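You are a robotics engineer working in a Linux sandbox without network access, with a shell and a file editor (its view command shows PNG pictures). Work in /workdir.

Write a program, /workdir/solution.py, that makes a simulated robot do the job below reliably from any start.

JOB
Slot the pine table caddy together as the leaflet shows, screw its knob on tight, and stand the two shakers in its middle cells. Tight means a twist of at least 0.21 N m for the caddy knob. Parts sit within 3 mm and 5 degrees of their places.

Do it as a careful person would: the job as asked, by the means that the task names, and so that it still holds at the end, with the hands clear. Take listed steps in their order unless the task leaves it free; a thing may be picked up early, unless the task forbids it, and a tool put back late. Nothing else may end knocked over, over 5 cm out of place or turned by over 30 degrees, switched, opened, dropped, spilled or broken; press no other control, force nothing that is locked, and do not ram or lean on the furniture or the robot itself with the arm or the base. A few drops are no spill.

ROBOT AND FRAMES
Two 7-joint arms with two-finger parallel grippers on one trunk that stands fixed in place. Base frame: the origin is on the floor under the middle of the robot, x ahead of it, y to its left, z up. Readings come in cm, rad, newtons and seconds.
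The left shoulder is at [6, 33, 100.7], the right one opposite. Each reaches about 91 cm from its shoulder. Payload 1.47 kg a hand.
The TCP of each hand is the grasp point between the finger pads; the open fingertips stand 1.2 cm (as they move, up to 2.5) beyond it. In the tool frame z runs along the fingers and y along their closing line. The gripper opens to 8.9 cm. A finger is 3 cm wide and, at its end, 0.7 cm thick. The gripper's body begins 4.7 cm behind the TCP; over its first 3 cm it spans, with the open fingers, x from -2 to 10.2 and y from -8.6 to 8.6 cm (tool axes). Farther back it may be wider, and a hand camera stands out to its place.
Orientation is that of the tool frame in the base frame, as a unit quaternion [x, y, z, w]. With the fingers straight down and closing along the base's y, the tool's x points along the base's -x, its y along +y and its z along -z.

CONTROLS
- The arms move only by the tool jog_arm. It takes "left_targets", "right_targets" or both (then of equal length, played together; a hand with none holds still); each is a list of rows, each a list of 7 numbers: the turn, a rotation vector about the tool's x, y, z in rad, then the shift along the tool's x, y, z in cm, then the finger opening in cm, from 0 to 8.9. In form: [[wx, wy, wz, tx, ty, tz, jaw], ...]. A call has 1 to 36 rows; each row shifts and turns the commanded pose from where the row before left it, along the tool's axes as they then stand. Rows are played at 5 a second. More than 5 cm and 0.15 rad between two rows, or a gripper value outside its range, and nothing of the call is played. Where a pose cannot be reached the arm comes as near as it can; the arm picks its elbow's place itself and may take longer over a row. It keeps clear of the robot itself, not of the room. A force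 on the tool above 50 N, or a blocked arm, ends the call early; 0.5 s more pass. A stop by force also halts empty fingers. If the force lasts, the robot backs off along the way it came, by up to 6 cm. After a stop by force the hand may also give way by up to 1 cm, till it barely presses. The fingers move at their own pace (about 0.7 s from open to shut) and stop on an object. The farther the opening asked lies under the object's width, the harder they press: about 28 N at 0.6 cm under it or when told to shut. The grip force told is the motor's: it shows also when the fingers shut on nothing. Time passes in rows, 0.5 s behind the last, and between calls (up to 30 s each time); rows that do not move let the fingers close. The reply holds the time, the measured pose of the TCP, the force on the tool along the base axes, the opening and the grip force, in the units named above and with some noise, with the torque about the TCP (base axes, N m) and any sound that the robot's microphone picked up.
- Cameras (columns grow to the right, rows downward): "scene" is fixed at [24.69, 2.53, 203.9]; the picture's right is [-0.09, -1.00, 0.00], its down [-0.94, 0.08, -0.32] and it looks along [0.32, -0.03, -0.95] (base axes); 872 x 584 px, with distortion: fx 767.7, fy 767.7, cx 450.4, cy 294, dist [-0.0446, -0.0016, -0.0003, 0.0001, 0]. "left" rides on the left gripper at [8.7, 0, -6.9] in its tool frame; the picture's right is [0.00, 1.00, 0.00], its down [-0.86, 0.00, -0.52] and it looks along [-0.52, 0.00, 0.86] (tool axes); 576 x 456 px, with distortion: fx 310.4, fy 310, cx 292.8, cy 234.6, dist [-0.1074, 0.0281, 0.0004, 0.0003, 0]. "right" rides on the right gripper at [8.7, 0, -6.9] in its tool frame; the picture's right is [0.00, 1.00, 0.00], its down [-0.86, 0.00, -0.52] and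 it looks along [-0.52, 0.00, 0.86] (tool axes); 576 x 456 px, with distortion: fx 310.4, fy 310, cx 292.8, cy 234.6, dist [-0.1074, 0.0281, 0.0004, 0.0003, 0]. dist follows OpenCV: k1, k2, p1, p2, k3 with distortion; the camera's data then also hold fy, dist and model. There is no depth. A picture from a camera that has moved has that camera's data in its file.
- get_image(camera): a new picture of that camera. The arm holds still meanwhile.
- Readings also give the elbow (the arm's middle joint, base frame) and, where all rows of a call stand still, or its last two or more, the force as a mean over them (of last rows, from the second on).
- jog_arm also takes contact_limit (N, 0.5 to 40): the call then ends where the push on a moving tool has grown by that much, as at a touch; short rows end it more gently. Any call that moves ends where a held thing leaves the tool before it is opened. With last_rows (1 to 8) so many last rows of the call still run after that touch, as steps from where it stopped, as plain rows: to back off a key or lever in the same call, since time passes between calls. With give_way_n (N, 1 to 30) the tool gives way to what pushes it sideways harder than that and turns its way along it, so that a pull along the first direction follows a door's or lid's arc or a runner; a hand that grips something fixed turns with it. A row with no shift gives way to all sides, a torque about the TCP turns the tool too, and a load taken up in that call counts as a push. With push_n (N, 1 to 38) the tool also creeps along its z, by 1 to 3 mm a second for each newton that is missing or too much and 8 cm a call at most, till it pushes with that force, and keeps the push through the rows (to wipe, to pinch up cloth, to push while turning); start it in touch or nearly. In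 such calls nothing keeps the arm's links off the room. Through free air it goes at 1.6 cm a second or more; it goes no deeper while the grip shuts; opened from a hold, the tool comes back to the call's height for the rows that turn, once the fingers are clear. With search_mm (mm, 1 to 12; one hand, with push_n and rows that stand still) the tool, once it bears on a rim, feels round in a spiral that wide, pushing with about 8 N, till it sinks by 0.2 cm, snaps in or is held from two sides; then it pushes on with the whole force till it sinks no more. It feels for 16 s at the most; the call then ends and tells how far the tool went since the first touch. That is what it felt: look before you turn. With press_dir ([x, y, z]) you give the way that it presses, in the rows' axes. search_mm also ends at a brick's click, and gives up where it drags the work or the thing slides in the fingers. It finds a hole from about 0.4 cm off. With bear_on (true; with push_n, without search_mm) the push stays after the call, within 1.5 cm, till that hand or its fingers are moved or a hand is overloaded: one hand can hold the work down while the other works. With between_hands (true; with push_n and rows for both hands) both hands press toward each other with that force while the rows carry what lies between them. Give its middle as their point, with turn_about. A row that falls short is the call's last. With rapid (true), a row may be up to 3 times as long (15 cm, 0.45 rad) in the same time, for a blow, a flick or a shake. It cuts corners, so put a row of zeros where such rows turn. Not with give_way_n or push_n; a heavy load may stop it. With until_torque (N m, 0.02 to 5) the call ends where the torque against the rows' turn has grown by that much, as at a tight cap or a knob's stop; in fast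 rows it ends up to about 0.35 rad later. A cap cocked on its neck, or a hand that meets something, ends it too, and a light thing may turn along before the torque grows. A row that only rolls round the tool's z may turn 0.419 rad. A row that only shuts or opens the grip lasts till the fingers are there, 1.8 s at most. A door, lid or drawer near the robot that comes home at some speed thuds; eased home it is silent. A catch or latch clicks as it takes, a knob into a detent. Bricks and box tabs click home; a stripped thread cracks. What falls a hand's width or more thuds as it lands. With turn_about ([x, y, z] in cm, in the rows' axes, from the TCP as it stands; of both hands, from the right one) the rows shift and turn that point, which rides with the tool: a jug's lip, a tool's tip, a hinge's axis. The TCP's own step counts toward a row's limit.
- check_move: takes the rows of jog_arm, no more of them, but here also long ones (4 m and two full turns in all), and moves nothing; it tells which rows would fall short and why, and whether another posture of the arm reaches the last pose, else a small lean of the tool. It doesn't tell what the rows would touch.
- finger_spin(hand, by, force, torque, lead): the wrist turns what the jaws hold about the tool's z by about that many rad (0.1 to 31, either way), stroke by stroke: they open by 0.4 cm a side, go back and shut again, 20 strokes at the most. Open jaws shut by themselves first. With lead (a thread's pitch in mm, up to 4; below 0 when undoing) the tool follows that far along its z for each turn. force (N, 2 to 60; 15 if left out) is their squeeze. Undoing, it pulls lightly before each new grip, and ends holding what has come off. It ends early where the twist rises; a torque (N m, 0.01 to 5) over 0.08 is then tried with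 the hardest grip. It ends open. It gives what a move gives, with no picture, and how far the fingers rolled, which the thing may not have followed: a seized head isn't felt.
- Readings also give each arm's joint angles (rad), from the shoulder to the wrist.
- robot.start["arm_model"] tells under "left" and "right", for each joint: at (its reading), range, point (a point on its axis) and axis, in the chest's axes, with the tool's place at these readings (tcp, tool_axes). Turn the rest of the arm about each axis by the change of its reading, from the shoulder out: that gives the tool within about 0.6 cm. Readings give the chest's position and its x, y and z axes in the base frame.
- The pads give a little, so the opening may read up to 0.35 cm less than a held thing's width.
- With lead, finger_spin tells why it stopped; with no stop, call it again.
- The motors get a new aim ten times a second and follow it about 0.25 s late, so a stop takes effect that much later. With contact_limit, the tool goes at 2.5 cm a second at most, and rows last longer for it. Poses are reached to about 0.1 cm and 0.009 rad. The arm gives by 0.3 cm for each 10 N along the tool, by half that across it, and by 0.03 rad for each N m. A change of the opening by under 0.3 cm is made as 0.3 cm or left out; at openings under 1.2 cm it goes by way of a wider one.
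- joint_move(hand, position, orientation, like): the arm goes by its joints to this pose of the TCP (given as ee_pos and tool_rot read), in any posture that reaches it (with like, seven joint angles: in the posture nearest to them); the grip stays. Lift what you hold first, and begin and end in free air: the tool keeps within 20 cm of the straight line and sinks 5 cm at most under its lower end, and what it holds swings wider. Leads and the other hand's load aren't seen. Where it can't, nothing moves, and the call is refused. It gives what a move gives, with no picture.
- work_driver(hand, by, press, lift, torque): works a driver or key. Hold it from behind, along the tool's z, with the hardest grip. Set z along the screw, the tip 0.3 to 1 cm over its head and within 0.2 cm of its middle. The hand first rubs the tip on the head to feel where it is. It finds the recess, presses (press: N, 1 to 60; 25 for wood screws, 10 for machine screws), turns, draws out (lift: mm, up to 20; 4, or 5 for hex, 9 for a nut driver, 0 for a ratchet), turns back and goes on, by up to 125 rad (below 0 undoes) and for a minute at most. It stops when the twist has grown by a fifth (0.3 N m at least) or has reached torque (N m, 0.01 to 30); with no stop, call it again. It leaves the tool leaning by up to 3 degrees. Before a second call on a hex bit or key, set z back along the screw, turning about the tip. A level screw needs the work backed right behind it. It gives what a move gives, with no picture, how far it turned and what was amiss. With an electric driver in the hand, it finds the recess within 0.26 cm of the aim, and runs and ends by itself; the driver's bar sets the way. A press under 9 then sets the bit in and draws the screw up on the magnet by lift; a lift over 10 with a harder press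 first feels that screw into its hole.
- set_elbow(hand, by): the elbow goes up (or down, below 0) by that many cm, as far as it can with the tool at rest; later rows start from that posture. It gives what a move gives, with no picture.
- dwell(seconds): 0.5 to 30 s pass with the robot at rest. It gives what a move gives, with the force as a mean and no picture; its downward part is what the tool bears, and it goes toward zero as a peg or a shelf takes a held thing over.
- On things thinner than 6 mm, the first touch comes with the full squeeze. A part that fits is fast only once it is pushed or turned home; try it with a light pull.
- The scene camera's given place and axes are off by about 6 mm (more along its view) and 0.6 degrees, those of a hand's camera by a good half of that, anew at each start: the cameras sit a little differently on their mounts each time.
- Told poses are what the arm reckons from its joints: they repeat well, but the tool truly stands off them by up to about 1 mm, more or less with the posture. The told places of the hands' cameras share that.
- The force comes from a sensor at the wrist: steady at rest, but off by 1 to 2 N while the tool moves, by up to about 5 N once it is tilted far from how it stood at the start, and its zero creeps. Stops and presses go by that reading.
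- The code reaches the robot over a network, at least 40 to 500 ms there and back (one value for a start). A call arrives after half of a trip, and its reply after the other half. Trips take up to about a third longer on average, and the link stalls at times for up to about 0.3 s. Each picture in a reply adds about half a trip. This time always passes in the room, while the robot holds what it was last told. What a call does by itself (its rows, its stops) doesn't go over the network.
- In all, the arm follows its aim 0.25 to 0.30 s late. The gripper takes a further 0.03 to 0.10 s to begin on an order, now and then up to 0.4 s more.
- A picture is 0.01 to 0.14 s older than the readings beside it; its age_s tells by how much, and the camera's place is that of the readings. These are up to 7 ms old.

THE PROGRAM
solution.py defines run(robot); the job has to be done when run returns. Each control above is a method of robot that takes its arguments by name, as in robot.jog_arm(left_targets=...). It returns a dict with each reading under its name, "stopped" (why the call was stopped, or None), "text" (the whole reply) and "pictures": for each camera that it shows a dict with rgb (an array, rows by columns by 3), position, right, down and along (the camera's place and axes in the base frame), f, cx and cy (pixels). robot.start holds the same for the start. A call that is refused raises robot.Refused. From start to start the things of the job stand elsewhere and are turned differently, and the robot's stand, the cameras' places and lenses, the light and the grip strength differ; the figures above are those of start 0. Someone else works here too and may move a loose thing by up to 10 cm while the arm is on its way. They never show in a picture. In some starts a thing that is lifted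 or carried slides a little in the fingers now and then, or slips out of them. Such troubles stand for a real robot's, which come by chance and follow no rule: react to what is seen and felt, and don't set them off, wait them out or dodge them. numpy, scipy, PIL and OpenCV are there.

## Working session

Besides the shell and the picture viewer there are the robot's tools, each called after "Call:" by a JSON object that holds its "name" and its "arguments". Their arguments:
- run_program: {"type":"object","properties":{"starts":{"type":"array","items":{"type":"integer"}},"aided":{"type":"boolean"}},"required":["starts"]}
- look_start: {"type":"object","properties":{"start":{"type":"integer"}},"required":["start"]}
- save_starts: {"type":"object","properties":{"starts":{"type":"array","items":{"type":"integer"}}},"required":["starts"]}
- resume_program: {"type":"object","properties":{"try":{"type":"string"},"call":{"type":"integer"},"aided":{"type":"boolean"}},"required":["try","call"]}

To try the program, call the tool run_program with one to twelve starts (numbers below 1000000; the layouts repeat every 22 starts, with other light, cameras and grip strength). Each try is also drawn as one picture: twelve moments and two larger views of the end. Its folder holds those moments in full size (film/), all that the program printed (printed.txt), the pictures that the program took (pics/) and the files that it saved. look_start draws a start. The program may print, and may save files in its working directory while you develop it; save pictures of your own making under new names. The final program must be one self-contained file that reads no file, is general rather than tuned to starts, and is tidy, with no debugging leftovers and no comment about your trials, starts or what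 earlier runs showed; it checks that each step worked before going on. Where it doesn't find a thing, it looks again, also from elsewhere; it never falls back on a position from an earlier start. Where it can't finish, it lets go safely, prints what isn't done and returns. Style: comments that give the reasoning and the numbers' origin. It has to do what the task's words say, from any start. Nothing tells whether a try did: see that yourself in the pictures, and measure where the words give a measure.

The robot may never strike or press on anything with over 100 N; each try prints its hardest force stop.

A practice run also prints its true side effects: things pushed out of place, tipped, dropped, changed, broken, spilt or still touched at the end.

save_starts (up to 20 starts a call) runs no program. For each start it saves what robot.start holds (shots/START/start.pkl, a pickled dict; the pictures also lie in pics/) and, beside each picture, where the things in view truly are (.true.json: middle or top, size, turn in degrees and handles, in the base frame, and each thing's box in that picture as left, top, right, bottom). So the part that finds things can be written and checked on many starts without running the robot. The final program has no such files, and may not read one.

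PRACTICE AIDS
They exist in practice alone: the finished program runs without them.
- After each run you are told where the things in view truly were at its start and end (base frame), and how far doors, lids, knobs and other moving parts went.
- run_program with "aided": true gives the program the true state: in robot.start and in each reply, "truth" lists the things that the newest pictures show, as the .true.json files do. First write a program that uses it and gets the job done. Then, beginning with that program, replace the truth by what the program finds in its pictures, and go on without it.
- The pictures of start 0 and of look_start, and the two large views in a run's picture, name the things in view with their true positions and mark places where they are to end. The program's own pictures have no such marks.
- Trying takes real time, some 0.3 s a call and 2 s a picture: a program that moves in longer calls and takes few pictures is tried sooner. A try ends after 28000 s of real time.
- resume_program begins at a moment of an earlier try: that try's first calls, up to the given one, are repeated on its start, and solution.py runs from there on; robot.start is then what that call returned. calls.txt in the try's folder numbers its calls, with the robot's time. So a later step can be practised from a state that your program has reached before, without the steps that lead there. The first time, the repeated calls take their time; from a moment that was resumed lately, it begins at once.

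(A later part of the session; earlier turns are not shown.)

```bash
cd /workdir; ls; ls dev src runs; wc -l src/* dev/*.py
```

```text
dev
pics
runs
shots
solution.py
src
start0
dev:
cal005.pkl
cam0.py
data.py
e1.py
e2.py
e3.py
lib0.py
mont.py
summ.py
t1.py
t2.py
t3.py
vis.py

runs:
003_start12
004_start12
005_start0
005_start1
005_start11
005_start17
005_start18
005_start2
005_start21
005_start5
005_start9

src:
10_geometry.py
20_parts.py
30_vision.py
40_scene.py
  269 src/10_geometry.py
  120 src/20_parts.py
  347 src/30_vision.py
  131 src/40_scene.py
   19 dev/cam0.py
    9 dev/data.py
   32 dev/e1.py
   32 dev/e2.py
   28 dev/e3.py
   75 dev/lib0.py
    9 dev/mont.py
    8 dev/summ.py
   35 dev/t1.py
   15 dev/t2.py
   19 dev/t3.py
   24 dev/vis.py
 1172 total
```

```bash
cd /workdir; cat src/10_geometry.py src/20_parts.py
```

```text
import itertools

import cv2
import numpy as np
from scipy.spatial import cKDTree
from scipy.spatial.transform import Rotation

EX, EY, EZ = np.eye(3)
DEG = np.pi / 180


class Trouble(Exception):
    """A step did not work out; the text says what was seen or felt."""


# ---------------------------------------------------------------- poses

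def vec(*v):
    return np.array(v, float)


def unit(v):
    return v / np.maximum(np.linalg.norm(v, axis=-1, keepdims=True), 1e-12)


def rot(w):
    """Rotation matrix of a rotation vector."""
    return cv2.Rodrigues(np.array(w, float))[0]


def rotvec(R):
    return Rotation.from_matrix(R).as_rotvec()


def spin(yaw):
    return rot(EZ * yaw)


def wrap(angle, period=2 * np.pi):
    return (angle + period / 2) % period - period / 2


def heading(v):
    return np.arctan2(v[1], v[0])


def angle_between(a, b):
    return np.arctan2(np.linalg.norm(np.cross(a, b)), np.dot(a, b))


def swing(a, b):
    """The smallest rotation that takes direction a to direction b."""
    return rot(unit(np.cross(a, b)) * angle_between(a, b))


def tool_axes(yaw, tilt=0.0):
    """Fingers down, camera toward `yaw`, then the fingers swung by `tilt` toward `yaw`."""
    return spin(yaw) @ rot(-EY * tilt) @ np.diag([1.0, -1.0, -1.0])


class Frame:
    """A rigid pose, given in its parent's axes (the base frame if it has none)."""

    pivot = np.zeros(3)     # the point, in its own axes, about which it is turned

    def __init__(self, t=(0, 0, 0), R=np.eye(3), parent=None):
        self.t, self.R, self.parent = np.array(t, float), np.array(R, float), parent

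    def __matmul__(self, other):
        return Frame(self.t + self.R @ other.t, self.R @ other.R)

    def inverse(self):
        return Frame(-self.R.T @ self.t, self.R.T)

    def world(self):
        return self.parent.world() @ self if self.parent else Frame(self.t, self.R)

    def chain(self):
        return [self] + (self.parent.chain() if self.parent else [])

    def put(self, pose, parent=None):
        """Take the given base-frame pose, and from now on ride with `parent`."""
        own = parent.world().inverse() @ pose if parent else pose
        self.t, self.R, self.parent = own.t.copy(), own.R.copy(), parent

    def nudge(self, d):
        """Shift by d[:3] and turn by d[3:], both in the frame's own axes."""
        pivot = self.out(self.pivot + d[:3])
        self.R = self.R @ rot(d[3:])
        self.t = pivot - self.R @ self.pivot

    def moved(self, d):
        return Frame(self.t + d, self.R)

    def offset_from(self, other):
        """The nudge that takes the other pose to this one."""
        return np.r_[other.into(self.out(self.pivot)) - self.pivot, rotvec(other.R.T @ self.R)]

    def out(self, p):
        return np.asarray(p) @ self.R.T + self.t

    def into(self, p):
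        return (np.asarray(p) - self.t) @ self.R


# ---------------------------------------------------------------- shapes

def rectangle(x0, x1, y0, y1):
    return [(x0, y0), (x1, y0), (x1, y1), (x0, y1)]


def circle(radius, x=0.0, y=0.0, n=24):
    return [(x + radius * np.cos(a), y + radius * np.sin(a))
            for a in np.arange(n) * 2 * np.pi / n]


def along_line(a, b, spacing, trim=0.0):
    """Evenly spread points from a to b, kept `trim` from the ends, and their direction."""
    length = np.linalg.norm(b - a)
    n = max(1, int(round((length - 2 * trim) / spacing)))
    s = (np.arange(n) + 0.5) / n * max(length - 2 * trim, 0) + min(trim, length / 2)
    d = (b - a) / length
    return a + s[:, None] * d, np.tile(d, (n, 1))


class Prism:
    """An outline drawn out from `lo` to `hi` along one axis.

    `pieces` are convex outlines that together fill it; they give the solid. `holes` are
    outlines cut into the `hi` face.
    """

    def __init__(self, outline, axis, lo, hi, pieces=None, holes=()):
        self.axis, self.others = axis, [i for i in range(3) if i != axis]
        lines = []
        for loop, levels in [(outline, (lo, hi))] + [(h, (hi,)) for h in holes]:
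            for a, b in zip(loop, loop[1:] + loop[:1]):
                lines += [(self._point(a, w), self._point(b, w)) for w in levels]
                if len(levels) == 2:
                    lines.append((self._point(a, lo), self._point(a, hi)))
        # Short edges get closer samples: notches alone fix a board along its length.
        samples = [along_line(a, b, 0.2 if np.linalg.norm(b - a) < 3.5 else 0.5, 0.12)
                   for a, b in lines]
        self.points, self.tangents = (np.vstack(s) for s in zip(*samples))
        self.solids = [self._planes(np.array(p, float), lo, hi) for p in pieces or [outline]]
        corners = np.array([self._point(p, w) for p in outline for w in (lo, hi)])
        self.low, self.high = corners.min(0), corners.max(0)

    def _point(self, p, w):
        return np.insert(np.array(p, float), self.axis, w)

    def _planes(self, loop, lo, hi):
        side = np.roll(loop, -1, 0) - loop
        normal = unit(side[:, ::-1] * [1, -1])
        normal *= np.sign(((loop - loop.mean(0)) * normal).sum(1))[:, None]
        up = np.eye(3)[self.axis]
        return (np.vstack([np.insert(normal, self.axis, 0, axis=1), up, -up]),
                np.r_[(normal * loop).sum(1), hi, -lo])

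    def edges(self, eye):
        return self.points, self.tangents

    def hides(self, eye, points):
        """Whether the solid lies between the eye and each point."""
        hidden = np.zeros(len(points), bool)
        for normals, offsets in self.solids:
            # The solid is shrunk by 0.15 mm so that it doesn't hide its own edges.
            room = offsets - 0.015 - normals @ eye
            rate = (points - eye) @ normals.T
            s = room / np.where(np.abs(rate) < 1e-9, 1e-9, rate)
            enter = np.where(rate <= -1e-9, s, 0).max(1)
            leave = np.where(rate > -1e-9, s, 1).min(1)
            hidden |= enter < leave
        return hidden

    def distance(self, points):
        """Distance to the bounding box, below zero inside."""
        d = np.maximum(self.low - points, points - self.high)
        return np.linalg.norm(np.maximum(d, 0), axis=-1) + np.minimum(d.max(-1), 0)


def block(x0, x1, y0, y1, z0, z1):
    return Prism(rectangle(x0, x1, y0, y1), 2, z0, z1)


class Turned:
    """A body of revolution about z: (height, radius) pairs, and rings that show as edges."""

    def __init__(self, profile, rings=()):
        self.h, self.r = np.array(profile, float).T
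        self.rings = rings
        self.low = vec(-self.r.max(), -self.r.max(), self.h[0])
        self.high = vec(self.r.max(), self.r.max(), self.h[-1])

    def radius(self, h):
        return np.interp(h, self.h, self.r)

    def band(self, h0, h1):
        """Points all round between two heights, with their outward directions."""
        h = np.repeat(np.linspace(h0, h1, 5), 16)
        out = np.tile(np.c_[circle(1, n=16), np.zeros(16)], (5, 1))
        slope = (self.radius(h + 0.04) - self.radius(h - 0.04)) / 0.08
        return (out * self.radius(h)[:, None] + EZ * h[:, None], unit(out - EZ * slope[:, None]))

    def edges(self, eye):
        points, tangents = [np.zeros((0, 3))], [np.zeros((0, 3))]
        for h, r in self.rings:
            ring = np.array(circle(1, n=max(10, int(r * 28))))
            points.append(np.c_[r * ring, np.full(len(ring), h)])
            tangents.append(np.c_[-ring[:, 1], ring[:, 0], np.zeros(len(ring))])
        # The outline is where the line of sight grazes the surface.
        h = np.arange(self.h[0] + 0.1, self.h[-1], 0.2)
        r, slope = self.radius(h), (self.radius(h + 0.04) - self.radius(h - 0.04)) / 0.08
        c = (r + slope * (eye[2] - h)) / max(np.hypot(*eye[:2]), 1e-6)
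        h, r, slope, c = (v[np.abs(c) < 0.95] for v in (h, r, slope, c))
        for side in (1, -1):
            a = heading(eye) + side * np.arccos(c)
            p = np.c_[r * np.cos(a), r * np.sin(a), h]
            points.append(p)
            tangents.append(unit(np.cross(np.c_[np.cos(a), np.sin(a), -slope], p - eye)))
        return np.vstack(points), np.vstack(tangents)

    def hides(self, eye, points):
        # Test each ray where it is nearest to the axis, and in slices along the axis.
        d = points - eye
        levels = np.linspace(self.h[0] + 0.05, self.h[-1] - 0.05, 24)
        nearest = -(d[:, :2] @ eye[:2]) / np.maximum((d[:, :2] ** 2).sum(1), 1e-9)
        s = np.c_[nearest, (levels - eye[2]) / np.where(np.abs(d[:, 2:]) < 1e-6, 1e-6, d[:, 2:])]
        p = eye + np.clip(s, 0, 1)[..., None] * d[:, None]
        return (self.distance(p) < -0.04).any(1)

    def distance(self, points):
        h = points[..., 2]
        side = np.hypot(points[..., 0], points[..., 1]) - self.radius(h)
        end = np.maximum(self.h[0] - h, h - self.h[-1])
        return (np.hypot(np.maximum(side, 0), np.maximum(end, 0))
                + np.minimum(np.maximum(side, end), 0))


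class Body(Frame):
    """A thing in the room: its shapes and where it is believed to be."""

    def __init__(self, name, shapes, t=(0, 0, 0), R=np.eye(3), parent=None, patches=()):
        super().__init__(t, R, parent)
        self.name, self.shapes = name, shapes
        self.patches = patches      # (colour, points, normals) on its surface
        self.low = np.min([s.low for s in shapes], 0)
        self.high = np.max([s.high for s in shapes], 0)
        self.pivot = (shapes[0].low + shapes[0].high) / 2

    def middle(self):
        return self.world().out(self.pivot)

    def hides(self, eye, points):
        pose = self.world()
        eye, points = pose.into(eye), pose.into(points)
        # Only rays that pass through the bounding box need the exact test.
        d = points - eye
        d = np.where(np.abs(d) < 1e-9, 1e-9, d)
        a, b = (self.low - eye) / d, (self.high - eye) / d
        near = np.maximum(np.minimum(a, b).max(1), 0) < np.minimum(np.maximum(a, b).min(1), 1)
        hidden = np.zeros(len(points), bool)
        if near.any():
            hidden[near] = np.any([s.hides(eye, points[near]) for s in self.shapes], 0)
        return hidden

    def distance(self, points):
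        points = self.world().into(points)
        return np.min([s.distance(points) for s in self.shapes], 0)


# ---------------------------------------------------------------- the kit, measured (cm)

FLOOR_THICK, POST_TOP = 1.4, 10.1
RAIL_AT = 6.8                       # side rails' distance from the floor's long axis
CROSS_AT = (-10.2, -3.4, 3.4, 10.2)  # cross boards' places along that axis
NOTCH, CHAMFER, TAB = 0.95, 0.25, 1.0
MAT_THICK = 1.2
SHAKER_HEIGHT, KNOB_HEIGHT = 9.6, 7.2


def comb(length, notches, width, edge, root, corner):
    """The convex teeth of one notched edge of a board, from height `root` to `edge`."""
    way = np.sign(edge - root)
    ends = [-length / 2] + [x + s * width / 2 for x in notches for s in (-1, 1)] + [length / 2]
    teeth = []
    for a, b in zip(ends[::2], ends[1::2]):
        ca, cb = (corner if abs(x) == length / 2 else CHAMFER for x in (a, b))
        tooth = [(a, root), (a, edge - way * ca), (a + ca, edge),
                 (b - cb, edge), (b, edge - way * cb), (b, root)]
        teeth.append(list(dict.fromkeys(tooth)))
    return teeth


def board_shape(length, thick, lower, upper):
    """A board on edge (x along it, z up) from the teeth of its lower and upper edges."""
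    bottom, top = sum(lower, []), sum(upper, [])
    z0, z1 = bottom[0][1], top[0][1]
    if bottom[0][0] > -length / 2:
        bottom = [(-length / 2, z0)] + bottom + [(length / 2, z0)]
    else:
        bottom = bottom[1:-1]
    deep = [[(x, z + 0.1 * way * (z == root)) for x, z in tooth]
            for teeth, way, root in ((lower, 1, z0), (upper, -1, z1)) for tooth in teeth]
    web = [rectangle(-length / 2, length / 2, z0, z1)]
    return Prism(bottom + top[-2:0:-1], 1, -thick / 2, thick / 2, web + deep)


def tab(x):
    return [(x + dx, z) for dx, z in [(-1.45, TAB), (-1.45, CHAMFER), (CHAMFER - 1.45, 0),
                                      (1.45 - CHAMFER, 0), (1.45, CHAMFER), (1.45, TAB)]]


# Each part's origin is the middle of its underside.
SIDE_RAIL = [board_shape(24, 0.8, [tab(-6.8), tab(6.8)],
                         comb(24, CROSS_AT, NOTCH, 5.6, 3.3, 0.45))]
CROSS_BOARD = [board_shape(17, 0.8, comb(17, (-RAIL_AT, RAIL_AT), NOTCH, 0, 2.3, 0),
                           comb(17, (0,), 1.55, 6.0, 3.0, 0.45))]
MIDDLE_RAIL = [board_shape(24, 1.4, comb(24, CROSS_AT, NOTCH, 0, 3.0, 0),
                           comb(24, (), 0, 7.2, 5.0, 0.45)),
               Turned([(7.1, 0.0), (7.2, 0.0)], [(7.2, 0.4)])]
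FLOOR = [Prism(rectangle(-12, 12, -8.5, 8.5), 2, 0, FLOOR_THICK,
               holes=[rectangle(x - 1.525, x + 1.525, y - NOTCH / 2, y + NOTCH / 2)
                      for x in (-6.8, 6.8) for y in (-RAIL_AT, RAIL_AT)]),
         Turned([(FLOOR_THICK, 0.3), (POST_TOP, 0.3)])]
MAT = [block(-16.5, 16.5, -36, 36, -MAT_THICK, 0)]    # origin in its top
SHAKER = [Turned([(0, 1.83), (0.3, 1.98), (4.9, 1.95), (8.0, 1.7), (9.05, 1.74), (9.6, 1.2)],
                 [(0, 1.83), (7.95, 1.72), (9.05, 1.74), (9.6, 1.2)])]
KNOB = [Turned([(0, 1.17), (1.8, 1.17), (1.81, 0.87), (3.5, 0.78), (4.5, 1.33), (5.8, 1.57),
                (6.7, 1.38), (7.2, 0.82)], [(0, 1.17), (1.8, 1.17), (7.2, 0.82)])]
RACK_BASE = 0.5


def flat_patch(colour, xs, ys, zs, normal):
    points = np.array(list(itertools.product(xs, ys, zs)), float)
    return colour, points, np.tile(normal, (len(points), 1))


def new_floor():
    slots = [x + d for x in (-6.8, 6.8) for d in (-0.8, 0, 0.8)]
    return Body("caddy floor", FLOOR, patches=[
        flat_patch("wood", (-11, -4, 4, 11), (-7.8, -3, 3, 7.8), [FLOOR_THICK], EZ),
        flat_patch("dark", slots, (-RAIL_AT, RAIL_AT), [FLOOR_THICK], EZ)])


def new_board(name, shapes):
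    length, half, height = shapes[0].high
    xs = [s * x for x in (1.6, 2.4, 4.6, 5.6, 8.0, 9.0) for s in (-1, 1) if x < length - 0.4]
    faces = [flat_patch("wood", xs, [0], [height], EZ)]
    faces += [flat_patch("wood", xs, [s * half], (2, height - 1), s * EY) for s in (-1, 1)]
    return Body(name, shapes, patches=[("wood", *(np.vstack([f[k] for f in faces]) for k in (1, 2)))])


def new_rack(name, length, width, boards):
    """A rack with its boards, given as (name, shapes, place across the rack)."""
    shapes = [block(-length / 2, length / 2, -width / 2, width / 2, 0, RACK_BASE)]
    for _, board, y in boards:
        for s in (-1, 1):
            rib = y + s * (board[0].high[1] + 0.3)
            shapes.append(block(-length / 2, length / 2, rib - 0.2, rib + 0.2, RACK_BASE, 2.1))
    between = [(a[2] + b[2]) / 2 for a, b in zip(boards, boards[1:])]
    rack = Body(name, shapes, patches=[flat_patch("grey", (-4, -2, 0, 2, 4), between, [RACK_BASE], EZ)])
    parts = [new_board(part, board) for part, board, _ in boards]
    for part, (_, _, y) in zip(parts, boards):
        part.put(Frame((0, y, RACK_BASE)), rack)
    return rack, parts


def new_shaker(name, colour):
    lid = flat_patch("grey", (-0.9, 0, 0.9), (-0.2, 0.2), [SHAKER_HEIGHT], EZ)
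    cap = (np.vstack(pair) for pair in zip(lid[1:], SHAKER[0].band(8.6, 9.5)))
    return Body(name, SHAKER, patches=[(colour, *SHAKER[0].band(1.5, 7)), ("grey", *cap)])


def new_knob():
    return Body("knob", KNOB, patches=[("brass", *KNOB[0].band(0.3, 1.5)),
                                       ("red", *KNOB[0].band(3.8, 6.9))])


def gripper_shapes(gap):
    """A hand in its tool frame, a little too large, with its fingers `gap` apart."""
    tip = 2.5 - 1.3 * (gap / 8.9) ** 2      # the linkage draws the tips back as it opens
    shapes = [block(-3.9, 3.9, -4.5, 4.5, -21, -6.0)]
    for s in (1, -1):
        def side(outline, half_width):
            return Prism([(s * (gap / 2 + y), z) for y, z in outline], 0, -half_width, half_width)
        shapes += [side(rectangle(0, 0.9, tip - 4.3, tip + 0.1), 1.6),
                   side([(0, tip - 2.6), (1.6, tip - 2.6), (5.6 - gap / 2.6, -7), (-gap / 4, -7)], 1.5)]
    return shapes
```

```bash
cd /workdir; cat src/30_vision.py
```

```text
# ---------------------------------------------------------------- pictures

def sample(image, uv):
    """The image's values at sub-pixel places."""
    flat = uv.reshape(-1, 2).astype(np.float32)
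    grid = np.pad(flat, ((0, -len(flat) % 256 + 256), (0, 0))).reshape(-1, 256, 2)
    values = cv2.remap(image, grid, None, cv2.INTER_LINEAR, borderMode=cv2.BORDER_REPLICATE)
    return values.reshape(-1, *image.shape[2:])[:len(flat)].reshape(uv.shape[:-1] + image.shape[2:])


def ramp(x, x0, x1):
    return np.clip((x - x0) / (x1 - x0), 0, 1)


def chroma(rgb):
    """Log ratios red/green and blue/green, which shadows hardly change."""
    log = np.log(cv2.GaussianBlur(rgb.astype(np.float32), (0, 0), 0.8) + 8)
    return log[..., 0] - log[..., 1], log[..., 2] - log[..., 1]


def white_balance(rgb):
    """Channel gains that bring the green cutting board to its usual colour."""
    u, v = chroma(rgb)
    green = (u < -0.08) & (v < -0.03) & (rgb[..., 1] > 50)
    if green.mean() < 0.02:
        return np.ones(3, np.float32)
    return (vec(125, 155, 132) / np.median(rgb[green], 0)).astype(np.float32)


def classify(rgb):
    """Soft colour classes. Typical (u, v): cutting board (-.21, -.16), pine (.16...6, -.4...-.7),
    brass (.3, -1.35), the knob's wood (.6, -.47), steel, salt and racks (0, 0)."""
    u, v = chroma(rgb)
    bright = cv2.GaussianBlur(rgb.max(2).astype(np.float32), (0, 0), 0.8)
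    grey = ramp(u, -0.17, -0.11) * ramp(u - 0.5 * v, 0.32, 0.2)
    return {"green": ramp(u, -0.07, -0.13) * ramp(v, 0.03, -0.03),
            "wood": ramp(u - 0.5 * v, 0.1, 0.25),
            "brass": ramp(-v - 1.2 * u, 0.3, 0.65),
            "red": ramp(u + 0.5 * v, 0.1, 0.26) * ramp(bright, 200, 150),
            "grey": grey,
            "white": grey * ramp(bright, 70, 120),
            "dark": ramp(bright, 110, 70)}


class View:
    """A picture with its camera: told pose, then the mount's error, then the arm's."""

    def __init__(self, picture, mount=None, blockers=()):
        self.rgb = np.asarray(picture["rgb"]).astype(np.float32)
        self.size = vec(self.rgb.shape[1], self.rgb.shape[0])
        self.focal = vec(picture["f"], picture.get("fy", picture["f"]))
        self.centre = vec(picture["cx"], picture["cy"])
        self.dist = np.array(picture.get("dist", np.zeros(5)), float)
        u, _, v = np.linalg.svd(np.array([picture[k] for k in ("right", "down", "along")]).T)
        self.told = Frame(picture["position"], u @ v)
        self.mount, self.slack = mount or Frame(), Frame()
        self.blockers = list(blockers)
        self.gain, self._colours = white_balance(self.rgb), None
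        smooth = cv2.GaussianBlur(self.rgb, (0, 0), 0.7)
        self.gx = cv2.Sobel(smooth, cv2.CV_32F, 1, 0, scale=1 / 8)
        self.gy = cv2.Sobel(smooth, cv2.CV_32F, 0, 1, scale=1 / 8)
        self.light = cv2.GaussianBlur(self.rgb.max(2), (0, 0), 4) + 30

    def colours(self):
        """How well each pixel fits each colour, from 0 to 1."""
        if self._colours is None:
            self._colours = classify(self.rgb * self.gain)
        return self._colours

    def camera(self):
        return self.told @ self.mount @ self.slack

    def project(self, points):
        p = self.camera().into(points)
        z = np.maximum(p[..., 2], 1e-3)
        x, y = np.clip(p[..., 0] / z, -2, 2), np.clip(p[..., 1] / z, -2, 2)
        k1, k2, p1, p2, k3 = self.dist
        r = x * x + y * y
        g = 1 + r * (k1 + r * (k2 + r * k3))
        return np.stack([x * g + 2 * p1 * x * y + p2 * (r + 2 * x * x),
                         y * g + p1 * (r + 2 * y * y) + 2 * p2 * x * y], -1) * self.focal + self.centre

    def shows(self, points, bodies=(), border=4):
        """Whether each point is in the picture and hidden by no body and no hand."""
        uv = self.project(points)
        seen = ((uv > border) & (uv < self.size - 1 - border)).all(-1)
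        seen &= self.camera().into(points)[:, 2] > 2
        for body in [*self.blockers, *bodies]:
            if seen.any():
                seen[seen] = ~body.hides(self.camera().t, points[seen])
        return seen


# ---------------------------------------------------------------- fitting edges

class Edges:
    """The visible edge points of some bodies in one view, and the picture across them."""

    def __init__(self, view, bodies, others, span):
        self.view, self.bodies = view, bodies
        eye = view.camera().t
        own, owner, points, tangents = [], [], [], []
        for i, body in enumerate(bodies):
            pose = body.world()
            for shape in body.shapes:
                p, t = shape.edges(pose.into(eye))
                own.append(p)
                owner.append(np.full(len(p), i))
                points.append(pose.out(p))
                tangents.append(t @ pose.R.T)
        own, owner, points, tangents = map(np.concatenate, (own, owner, points, tangents))
        uv = view.project(points)
        way = (view.project(points + 0.01 * tangents) - uv) / 0.01
        scale = view.focal[0] / np.linalg.norm(points - eye, axis=1)
        keep = np.linalg.norm(way, axis=1) > 0.3 * scale     # not seen end on
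        keep[keep] = view.shows(points[keep], list(dict.fromkeys([*bodies, *others])))
        keep[keep] = self._alone(uv[keep], unit(way[keep]), scale[keep])
        self.own, self.owner, self.uv = own[keep], owner[keep], uv[keep]
        way = unit(way[keep])
        self.normal = way[:, ::-1] * [1, -1]
        self.steps = np.arange(-span, span + 0.1, 0.5)
        self._scan(way)

    @staticmethod
    def _alone(uv, way, scale):
        """Parallel edges 0.6 to 2.5 px apart blur into one and would bias the fit."""
        alone = np.ones(len(uv), bool)
        if len(uv):
            i, j = cKDTree(uv).query_pairs(0.25 * min(scale.max(), 30) + 2.5, output_type="ndarray").T
            d = uv[j] - uv[i]
            across = np.abs(d[:, 0] * way[i, 1] - d[:, 1] * way[i, 0])
            clash = ((np.abs((way[i] * way[j]).sum(1)) > 0.97) & (across > 0.6) & (across < 2.5)
                     & (np.abs((d * way[i]).sum(1)) < 0.26 * scale[i]))
            alone[i[clash]] = alone[j[clash]] = False
        return alone

    def _scan(self, way):
        view, n = self.view, self.normal
        line = self.uv[:, None] + self.steps[:, None] * n[:, None]
        gx, gy = (sum(sample(g, line + s * way[:, None]) for s in (-1, 1)) / 2
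                  for g in (view.gx, view.gy))
        across = np.linalg.norm(gx * n[:, None, :1] + gy * n[:, None, 1:], axis=2)
        along = np.linalg.norm(gx * way[:, None, :1] + gy * way[:, None, 1:], axis=2)
        contrast = np.maximum(across - along, 0) / sample(view.light, line)
        # Saturating, so a faint edge of wood on wood counts nearly as much as a bright one.
        self.strength = contrast ** 2 / (contrast ** 2 + 0.03 ** 2)
        a, b, c = across[:, :-2], across[:, 1:-1], across[:, 2:]
        self.peak_strength = np.where((b > a) & (b >= c), self.strength[:, 1:-1], 0)
        self.peak_at = self.steps[1:-1] + 0.25 * np.clip((a - c) / np.minimum(a - 2 * b + c, -1e-6), -1, 1)

    def points(self):
        points = np.zeros_like(self.own)
        for i, body in enumerate(self.bodies):
            points[self.owner == i] = body.world().out(self.own[self.owner == i])
        return points

    def shift(self, points):
        """How far each edge point has moved across its edge since the scan (px)."""
        return ((self.view.project(points) - self.uv) * self.normal).sum(1)

    def slopes(self, frames):
        """The shifts, and their derivatives by a nudge of each frame (6 columns a frame)."""
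        view, points = self.view, self.points()
        shift = self.shift(points)
        g = np.stack([(self.shift(points + 0.01 * e) - shift) / 0.01 for e in np.eye(3)], 1)
        J = np.zeros((len(points), 6 * len(frames)))
        for k, frame in enumerate(frames):
            if frame is view.slack or frame is view.mount:
                pose, moves = view.camera(), -np.ones(len(points))
            else:
                riders = [i for i, b in enumerate(self.bodies) if frame in b.chain()]
                pose, moves = frame.world(), np.isin(self.owner, riders)
            if moves.any():
                turn = np.cross(points - pose.out(frame.pivot), g)
                J[:, 6 * k:6 * k + 6] = moves[:, None] * np.c_[g @ pose.R, turn @ pose.R]
        return shift, J

    def match(self, shift, blur):
        """Each point's soft match among the peaks near it: its miss (px) and its weight."""
        miss = self.peak_at - shift[:, None]
        w = self.peak_strength * np.exp(-0.5 * (miss / blur) ** 2)
        total = w.sum(1)
        return (w * miss).sum(1) / (total + 1e-9), total / (total + 0.25)

    def agreement(self):
        """Each point's edge strength where the model puts it, from 0 to 1."""
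        miss = self.peak_at - self.shift(self.points())[:, None]
        return (self.peak_strength * np.exp(-0.5 * (miss / 1.0) ** 2)).max(1, initial=0)


def sweep(views, bodies, others, frame, ranges, span=16):
    """Try a grid of nudges of one frame and keep the best; ranges: {axis: (half width, step)}."""
    axes = list(ranges)
    grids = [np.arange(-round(w / s), round(w / s) + 1) * s for w, s in ranges.values()]
    tries = np.array(list(itertools.product(*grids)))
    score = np.zeros(len(tries))
    for view in views:
        edges = Edges(view, bodies, others, span)
        shift, J = edges.slopes([frame])
        used = np.flatnonzero(np.abs(J).sum(1) > 0)
        if not len(used):
            continue
        used = used[::1 + len(used) // 500]
        ridge = cv2.GaussianBlur(edges.peak_strength[used].astype(np.float32), (13, 1), 2.0)
        ridge = np.pad(ridge, ((0, 0), (1, 1)))
        at = (shift[used] + tries @ J[used][:, axes].T - edges.steps[0]) * 2
        at = np.clip(np.rint(at), 0, ridge.shape[1] - 1).astype(int)
        score += ridge[np.arange(len(used)), at].sum(1)
    d = np.zeros(6)
    d[axes] = tries[np.argmax(score - 1e-6 * np.abs(tries).sum(1))]
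    frame.nudge(d)


def fit(views, bodies, others, free, blurs=(2.5, 1.5, 0.8), expected=None):
    """Adjust frames till the bodies' edges lie on the pictures' edges.

    free: {frame: six standard deviations (cm, rad) of its place and turn; 0 holds it}. A frame
    is drawn toward `expected[frame]`, else toward where it stood; a camera's error toward none.
    Returns {body: (mean agreement, number of points seen)}.
    """
    frames = list(free)
    sigma = np.concatenate([free[f] for f in frames] or [[]])
    active = sigma > 0
    cameras = [f for v in views for f in (v.mount, v.slack)]
    homes = [Frame() if f in cameras else Frame(f.t, f.R) for f in frames]
    homes = [(expected or {}).get(f, h) for f, h in zip(frames, homes)]
    for blur in blurs:
        scans = [Edges(v, bodies, others, 2.5 * blur + 2) for v in views]
        for _ in range(4 if frames else 0):
            off = np.concatenate([f.offset_from(h) for f, h in zip(frames, homes)])
            A, b = np.diag(sigma[active] ** -2.0), -off[active] / sigma[active] ** 2
            for edges in scans:
                shift, J = edges.slopes(frames)
                miss, w = edges.match(shift, blur)
                # Neighbouring points share their errors, so each counts as good to about 1 px.
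                J = J[:, active]
                A, b = A + J.T @ (w[:, None] * J), b + J.T @ (w * miss)
            step = np.zeros(len(sigma))
            step[active] = np.linalg.solve(A, b)
            for frame, d in zip(frames, step.reshape(-1, 6)):
                frame.nudge(d)
    owner = np.concatenate([e.owner for e in scans])
    agree = np.concatenate([e.agreement() for e in scans])
    return {body: (agree[owner == i].sum() / max(1, (owner == i).sum()), int((owner == i).sum()))
            for i, body in enumerate(bodies)}


def colour_match(views, body, others):
    """How well the body's worst coloured patch shows where the body is believed to be."""
    pose, scores = body.world(), []
    for colour, points, normals in body.patches:
        points, values = pose.out(points), []
        for view in views:
            p = points[(unit(view.camera().t - points) * (normals @ pose.R.T)).sum(1) > 0.35]
            p = p[view.shows(p, [b for b in others if b is not body])]
            values += list(sample(view.colours()[colour], view.project(p)))
        if len(values) >= 4:
            scores.append(np.mean(values))
    return min(scores, default=0.0)


# ---------------------------------------------------------------- searching the table

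class Plan:
    """A view redrawn from straight above, for any height, over the room the arms can reach."""

    CELL, BINS = 0.2, 12
    X, Y = np.arange(30, 105, CELL), np.arange(-80, 80, CELL)

    def __init__(self, view):
        self.view, self.levels, self.maps = view, {}, {}

    def level(self, z):
        if z not in self.levels:
            grid = np.stack(np.broadcast_arrays(self.X[:, None], self.Y[None], z), -1)
            coarse = grid[::5, ::5]
            seen = self.view.shows(coarse.reshape(-1, 3), border=0).reshape(coarse.shape[:2])
            seen = cv2.erode(seen.astype(np.float32), np.ones((2, 2)))
            seen = cv2.resize(seen, grid.shape[1::-1], interpolation=cv2.INTER_NEAREST)
            self.levels[z] = self.view.project(grid).astype(np.float32), seen
        return self.levels[z]

    def warp(self, image, z):
        return cv2.remap(image, self.level(z)[0], None, cv2.INTER_LINEAR)

    def map(self, z, what):
        """A colour class, or (by number) the edges that run in one of BINS directions."""
        if (z, what) not in self.maps:
            seen = self.level(z)[1]
            if isinstance(what, str):
                self.maps[z, what] = self.warp(self.view.colours()[what], z) * seen
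            else:
                image = cv2.GaussianBlur(self.warp(self.view.rgb, z), (0, 0), 0.6)
                light = self.warp(self.view.light, z) + 1
                gy, gx = (cv2.Sobel(image, cv2.CV_32F, *d, scale=1 / 8) for d in ((1, 0), (0, 1)))
                xx, xy, yy = ((a * b).sum(2) / light ** 2 for a, b in ((gx, gx), (gx, gy), (gy, gy)))
                for k in range(self.BINS):
                    c, s = np.cos(k * np.pi / self.BINS), np.sin(k * np.pi / self.BINS)
                    along = np.maximum(c * c * xx + 2 * c * s * xy + s * s * yy, 0)
                    clean = np.maximum(xx + yy - 6 * along, 0)
                    self.maps[z, k] = cv2.blur(clean / (xx + yy + 0.05 ** 2), (3, 3)) * seen
        return self.maps[z, what]

    def search(self, bodies, yaws, count):
        """The best places for these bodies, which stand about the origin, as (score, Frame)."""
        eye, marks = vec(0, 0, 5000), []
        points, tangents = [], []
        for body in bodies:
            pose = body.world()
            for shape in body.shapes:
                p, t = shape.edges(pose.into(eye))
                p, t = pose.out(p), t @ pose.R.T
                # Of upright faces only the upper edge shows from every side.
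                keep = (np.abs(t[:, 2]) < 0.8) & ~np.any([b.hides(eye, p) for b in bodies], 0)
                if isinstance(shape, Prism):
                    keep &= p[:, 2] > p[:, 2].max() - 0.3
                points.append(p[keep])
                tangents.append(t[keep])
            for colour, p, normals in body.patches:
                p = pose.out(p)[(normals @ pose.R.T)[:, 2] > 0.5]
                p = p[:: 1 + len(p) // 14]
                marks += [(q, colour, 1 / len(p)) for q in p]
        marks = [(q, colour, 0.5 * w / sum(m[2] for m in marks)) for q, colour, w in marks]
        points, tangents = np.vstack(points), np.vstack(tangents)
        used = np.random.default_rng(0).permutation(len(points))[:110]
        marks += [(points[i], heading(tangents[i]), 1 / len(used)) for i in used]
        margin = 76     # cells; no template reaches farther than 15 cm from its middle
        rows, cols = len(self.X) - margin, len(self.Y) - margin
        best = best_yaw = np.zeros(((rows - margin + 1) // 2, (cols - margin + 1) // 2), np.float32)
        for yaw in yaws:
            total, R = np.zeros_like(best), spin(yaw)
            for q, what, w in marks:
                i, j = np.rint((R @ q)[:2] / self.CELL).astype(int)
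                if not isinstance(what, str):
                    what = int(round((what + yaw) * self.BINS / np.pi)) % self.BINS
                total += w * self.map(round(q[2] / 0.8) * 0.8, what)[
                    margin + i:rows + i:2, margin + j:cols + j:2]
            best, best_yaw = np.maximum(best, total), np.where(total > best, yaw, best_yaw)
        found = []
        for _ in range(count):
            i, j = np.unravel_index(np.argmax(best), best.shape)
            found.append((best[i, j], Frame((self.X[margin + 2 * i], self.Y[margin + 2 * j], 0),
                                            spin(best_yaw[i, j]))))
            best[max(i - 5, 0):i + 6, max(j - 5, 0):j + 6] = 0
        return found
```

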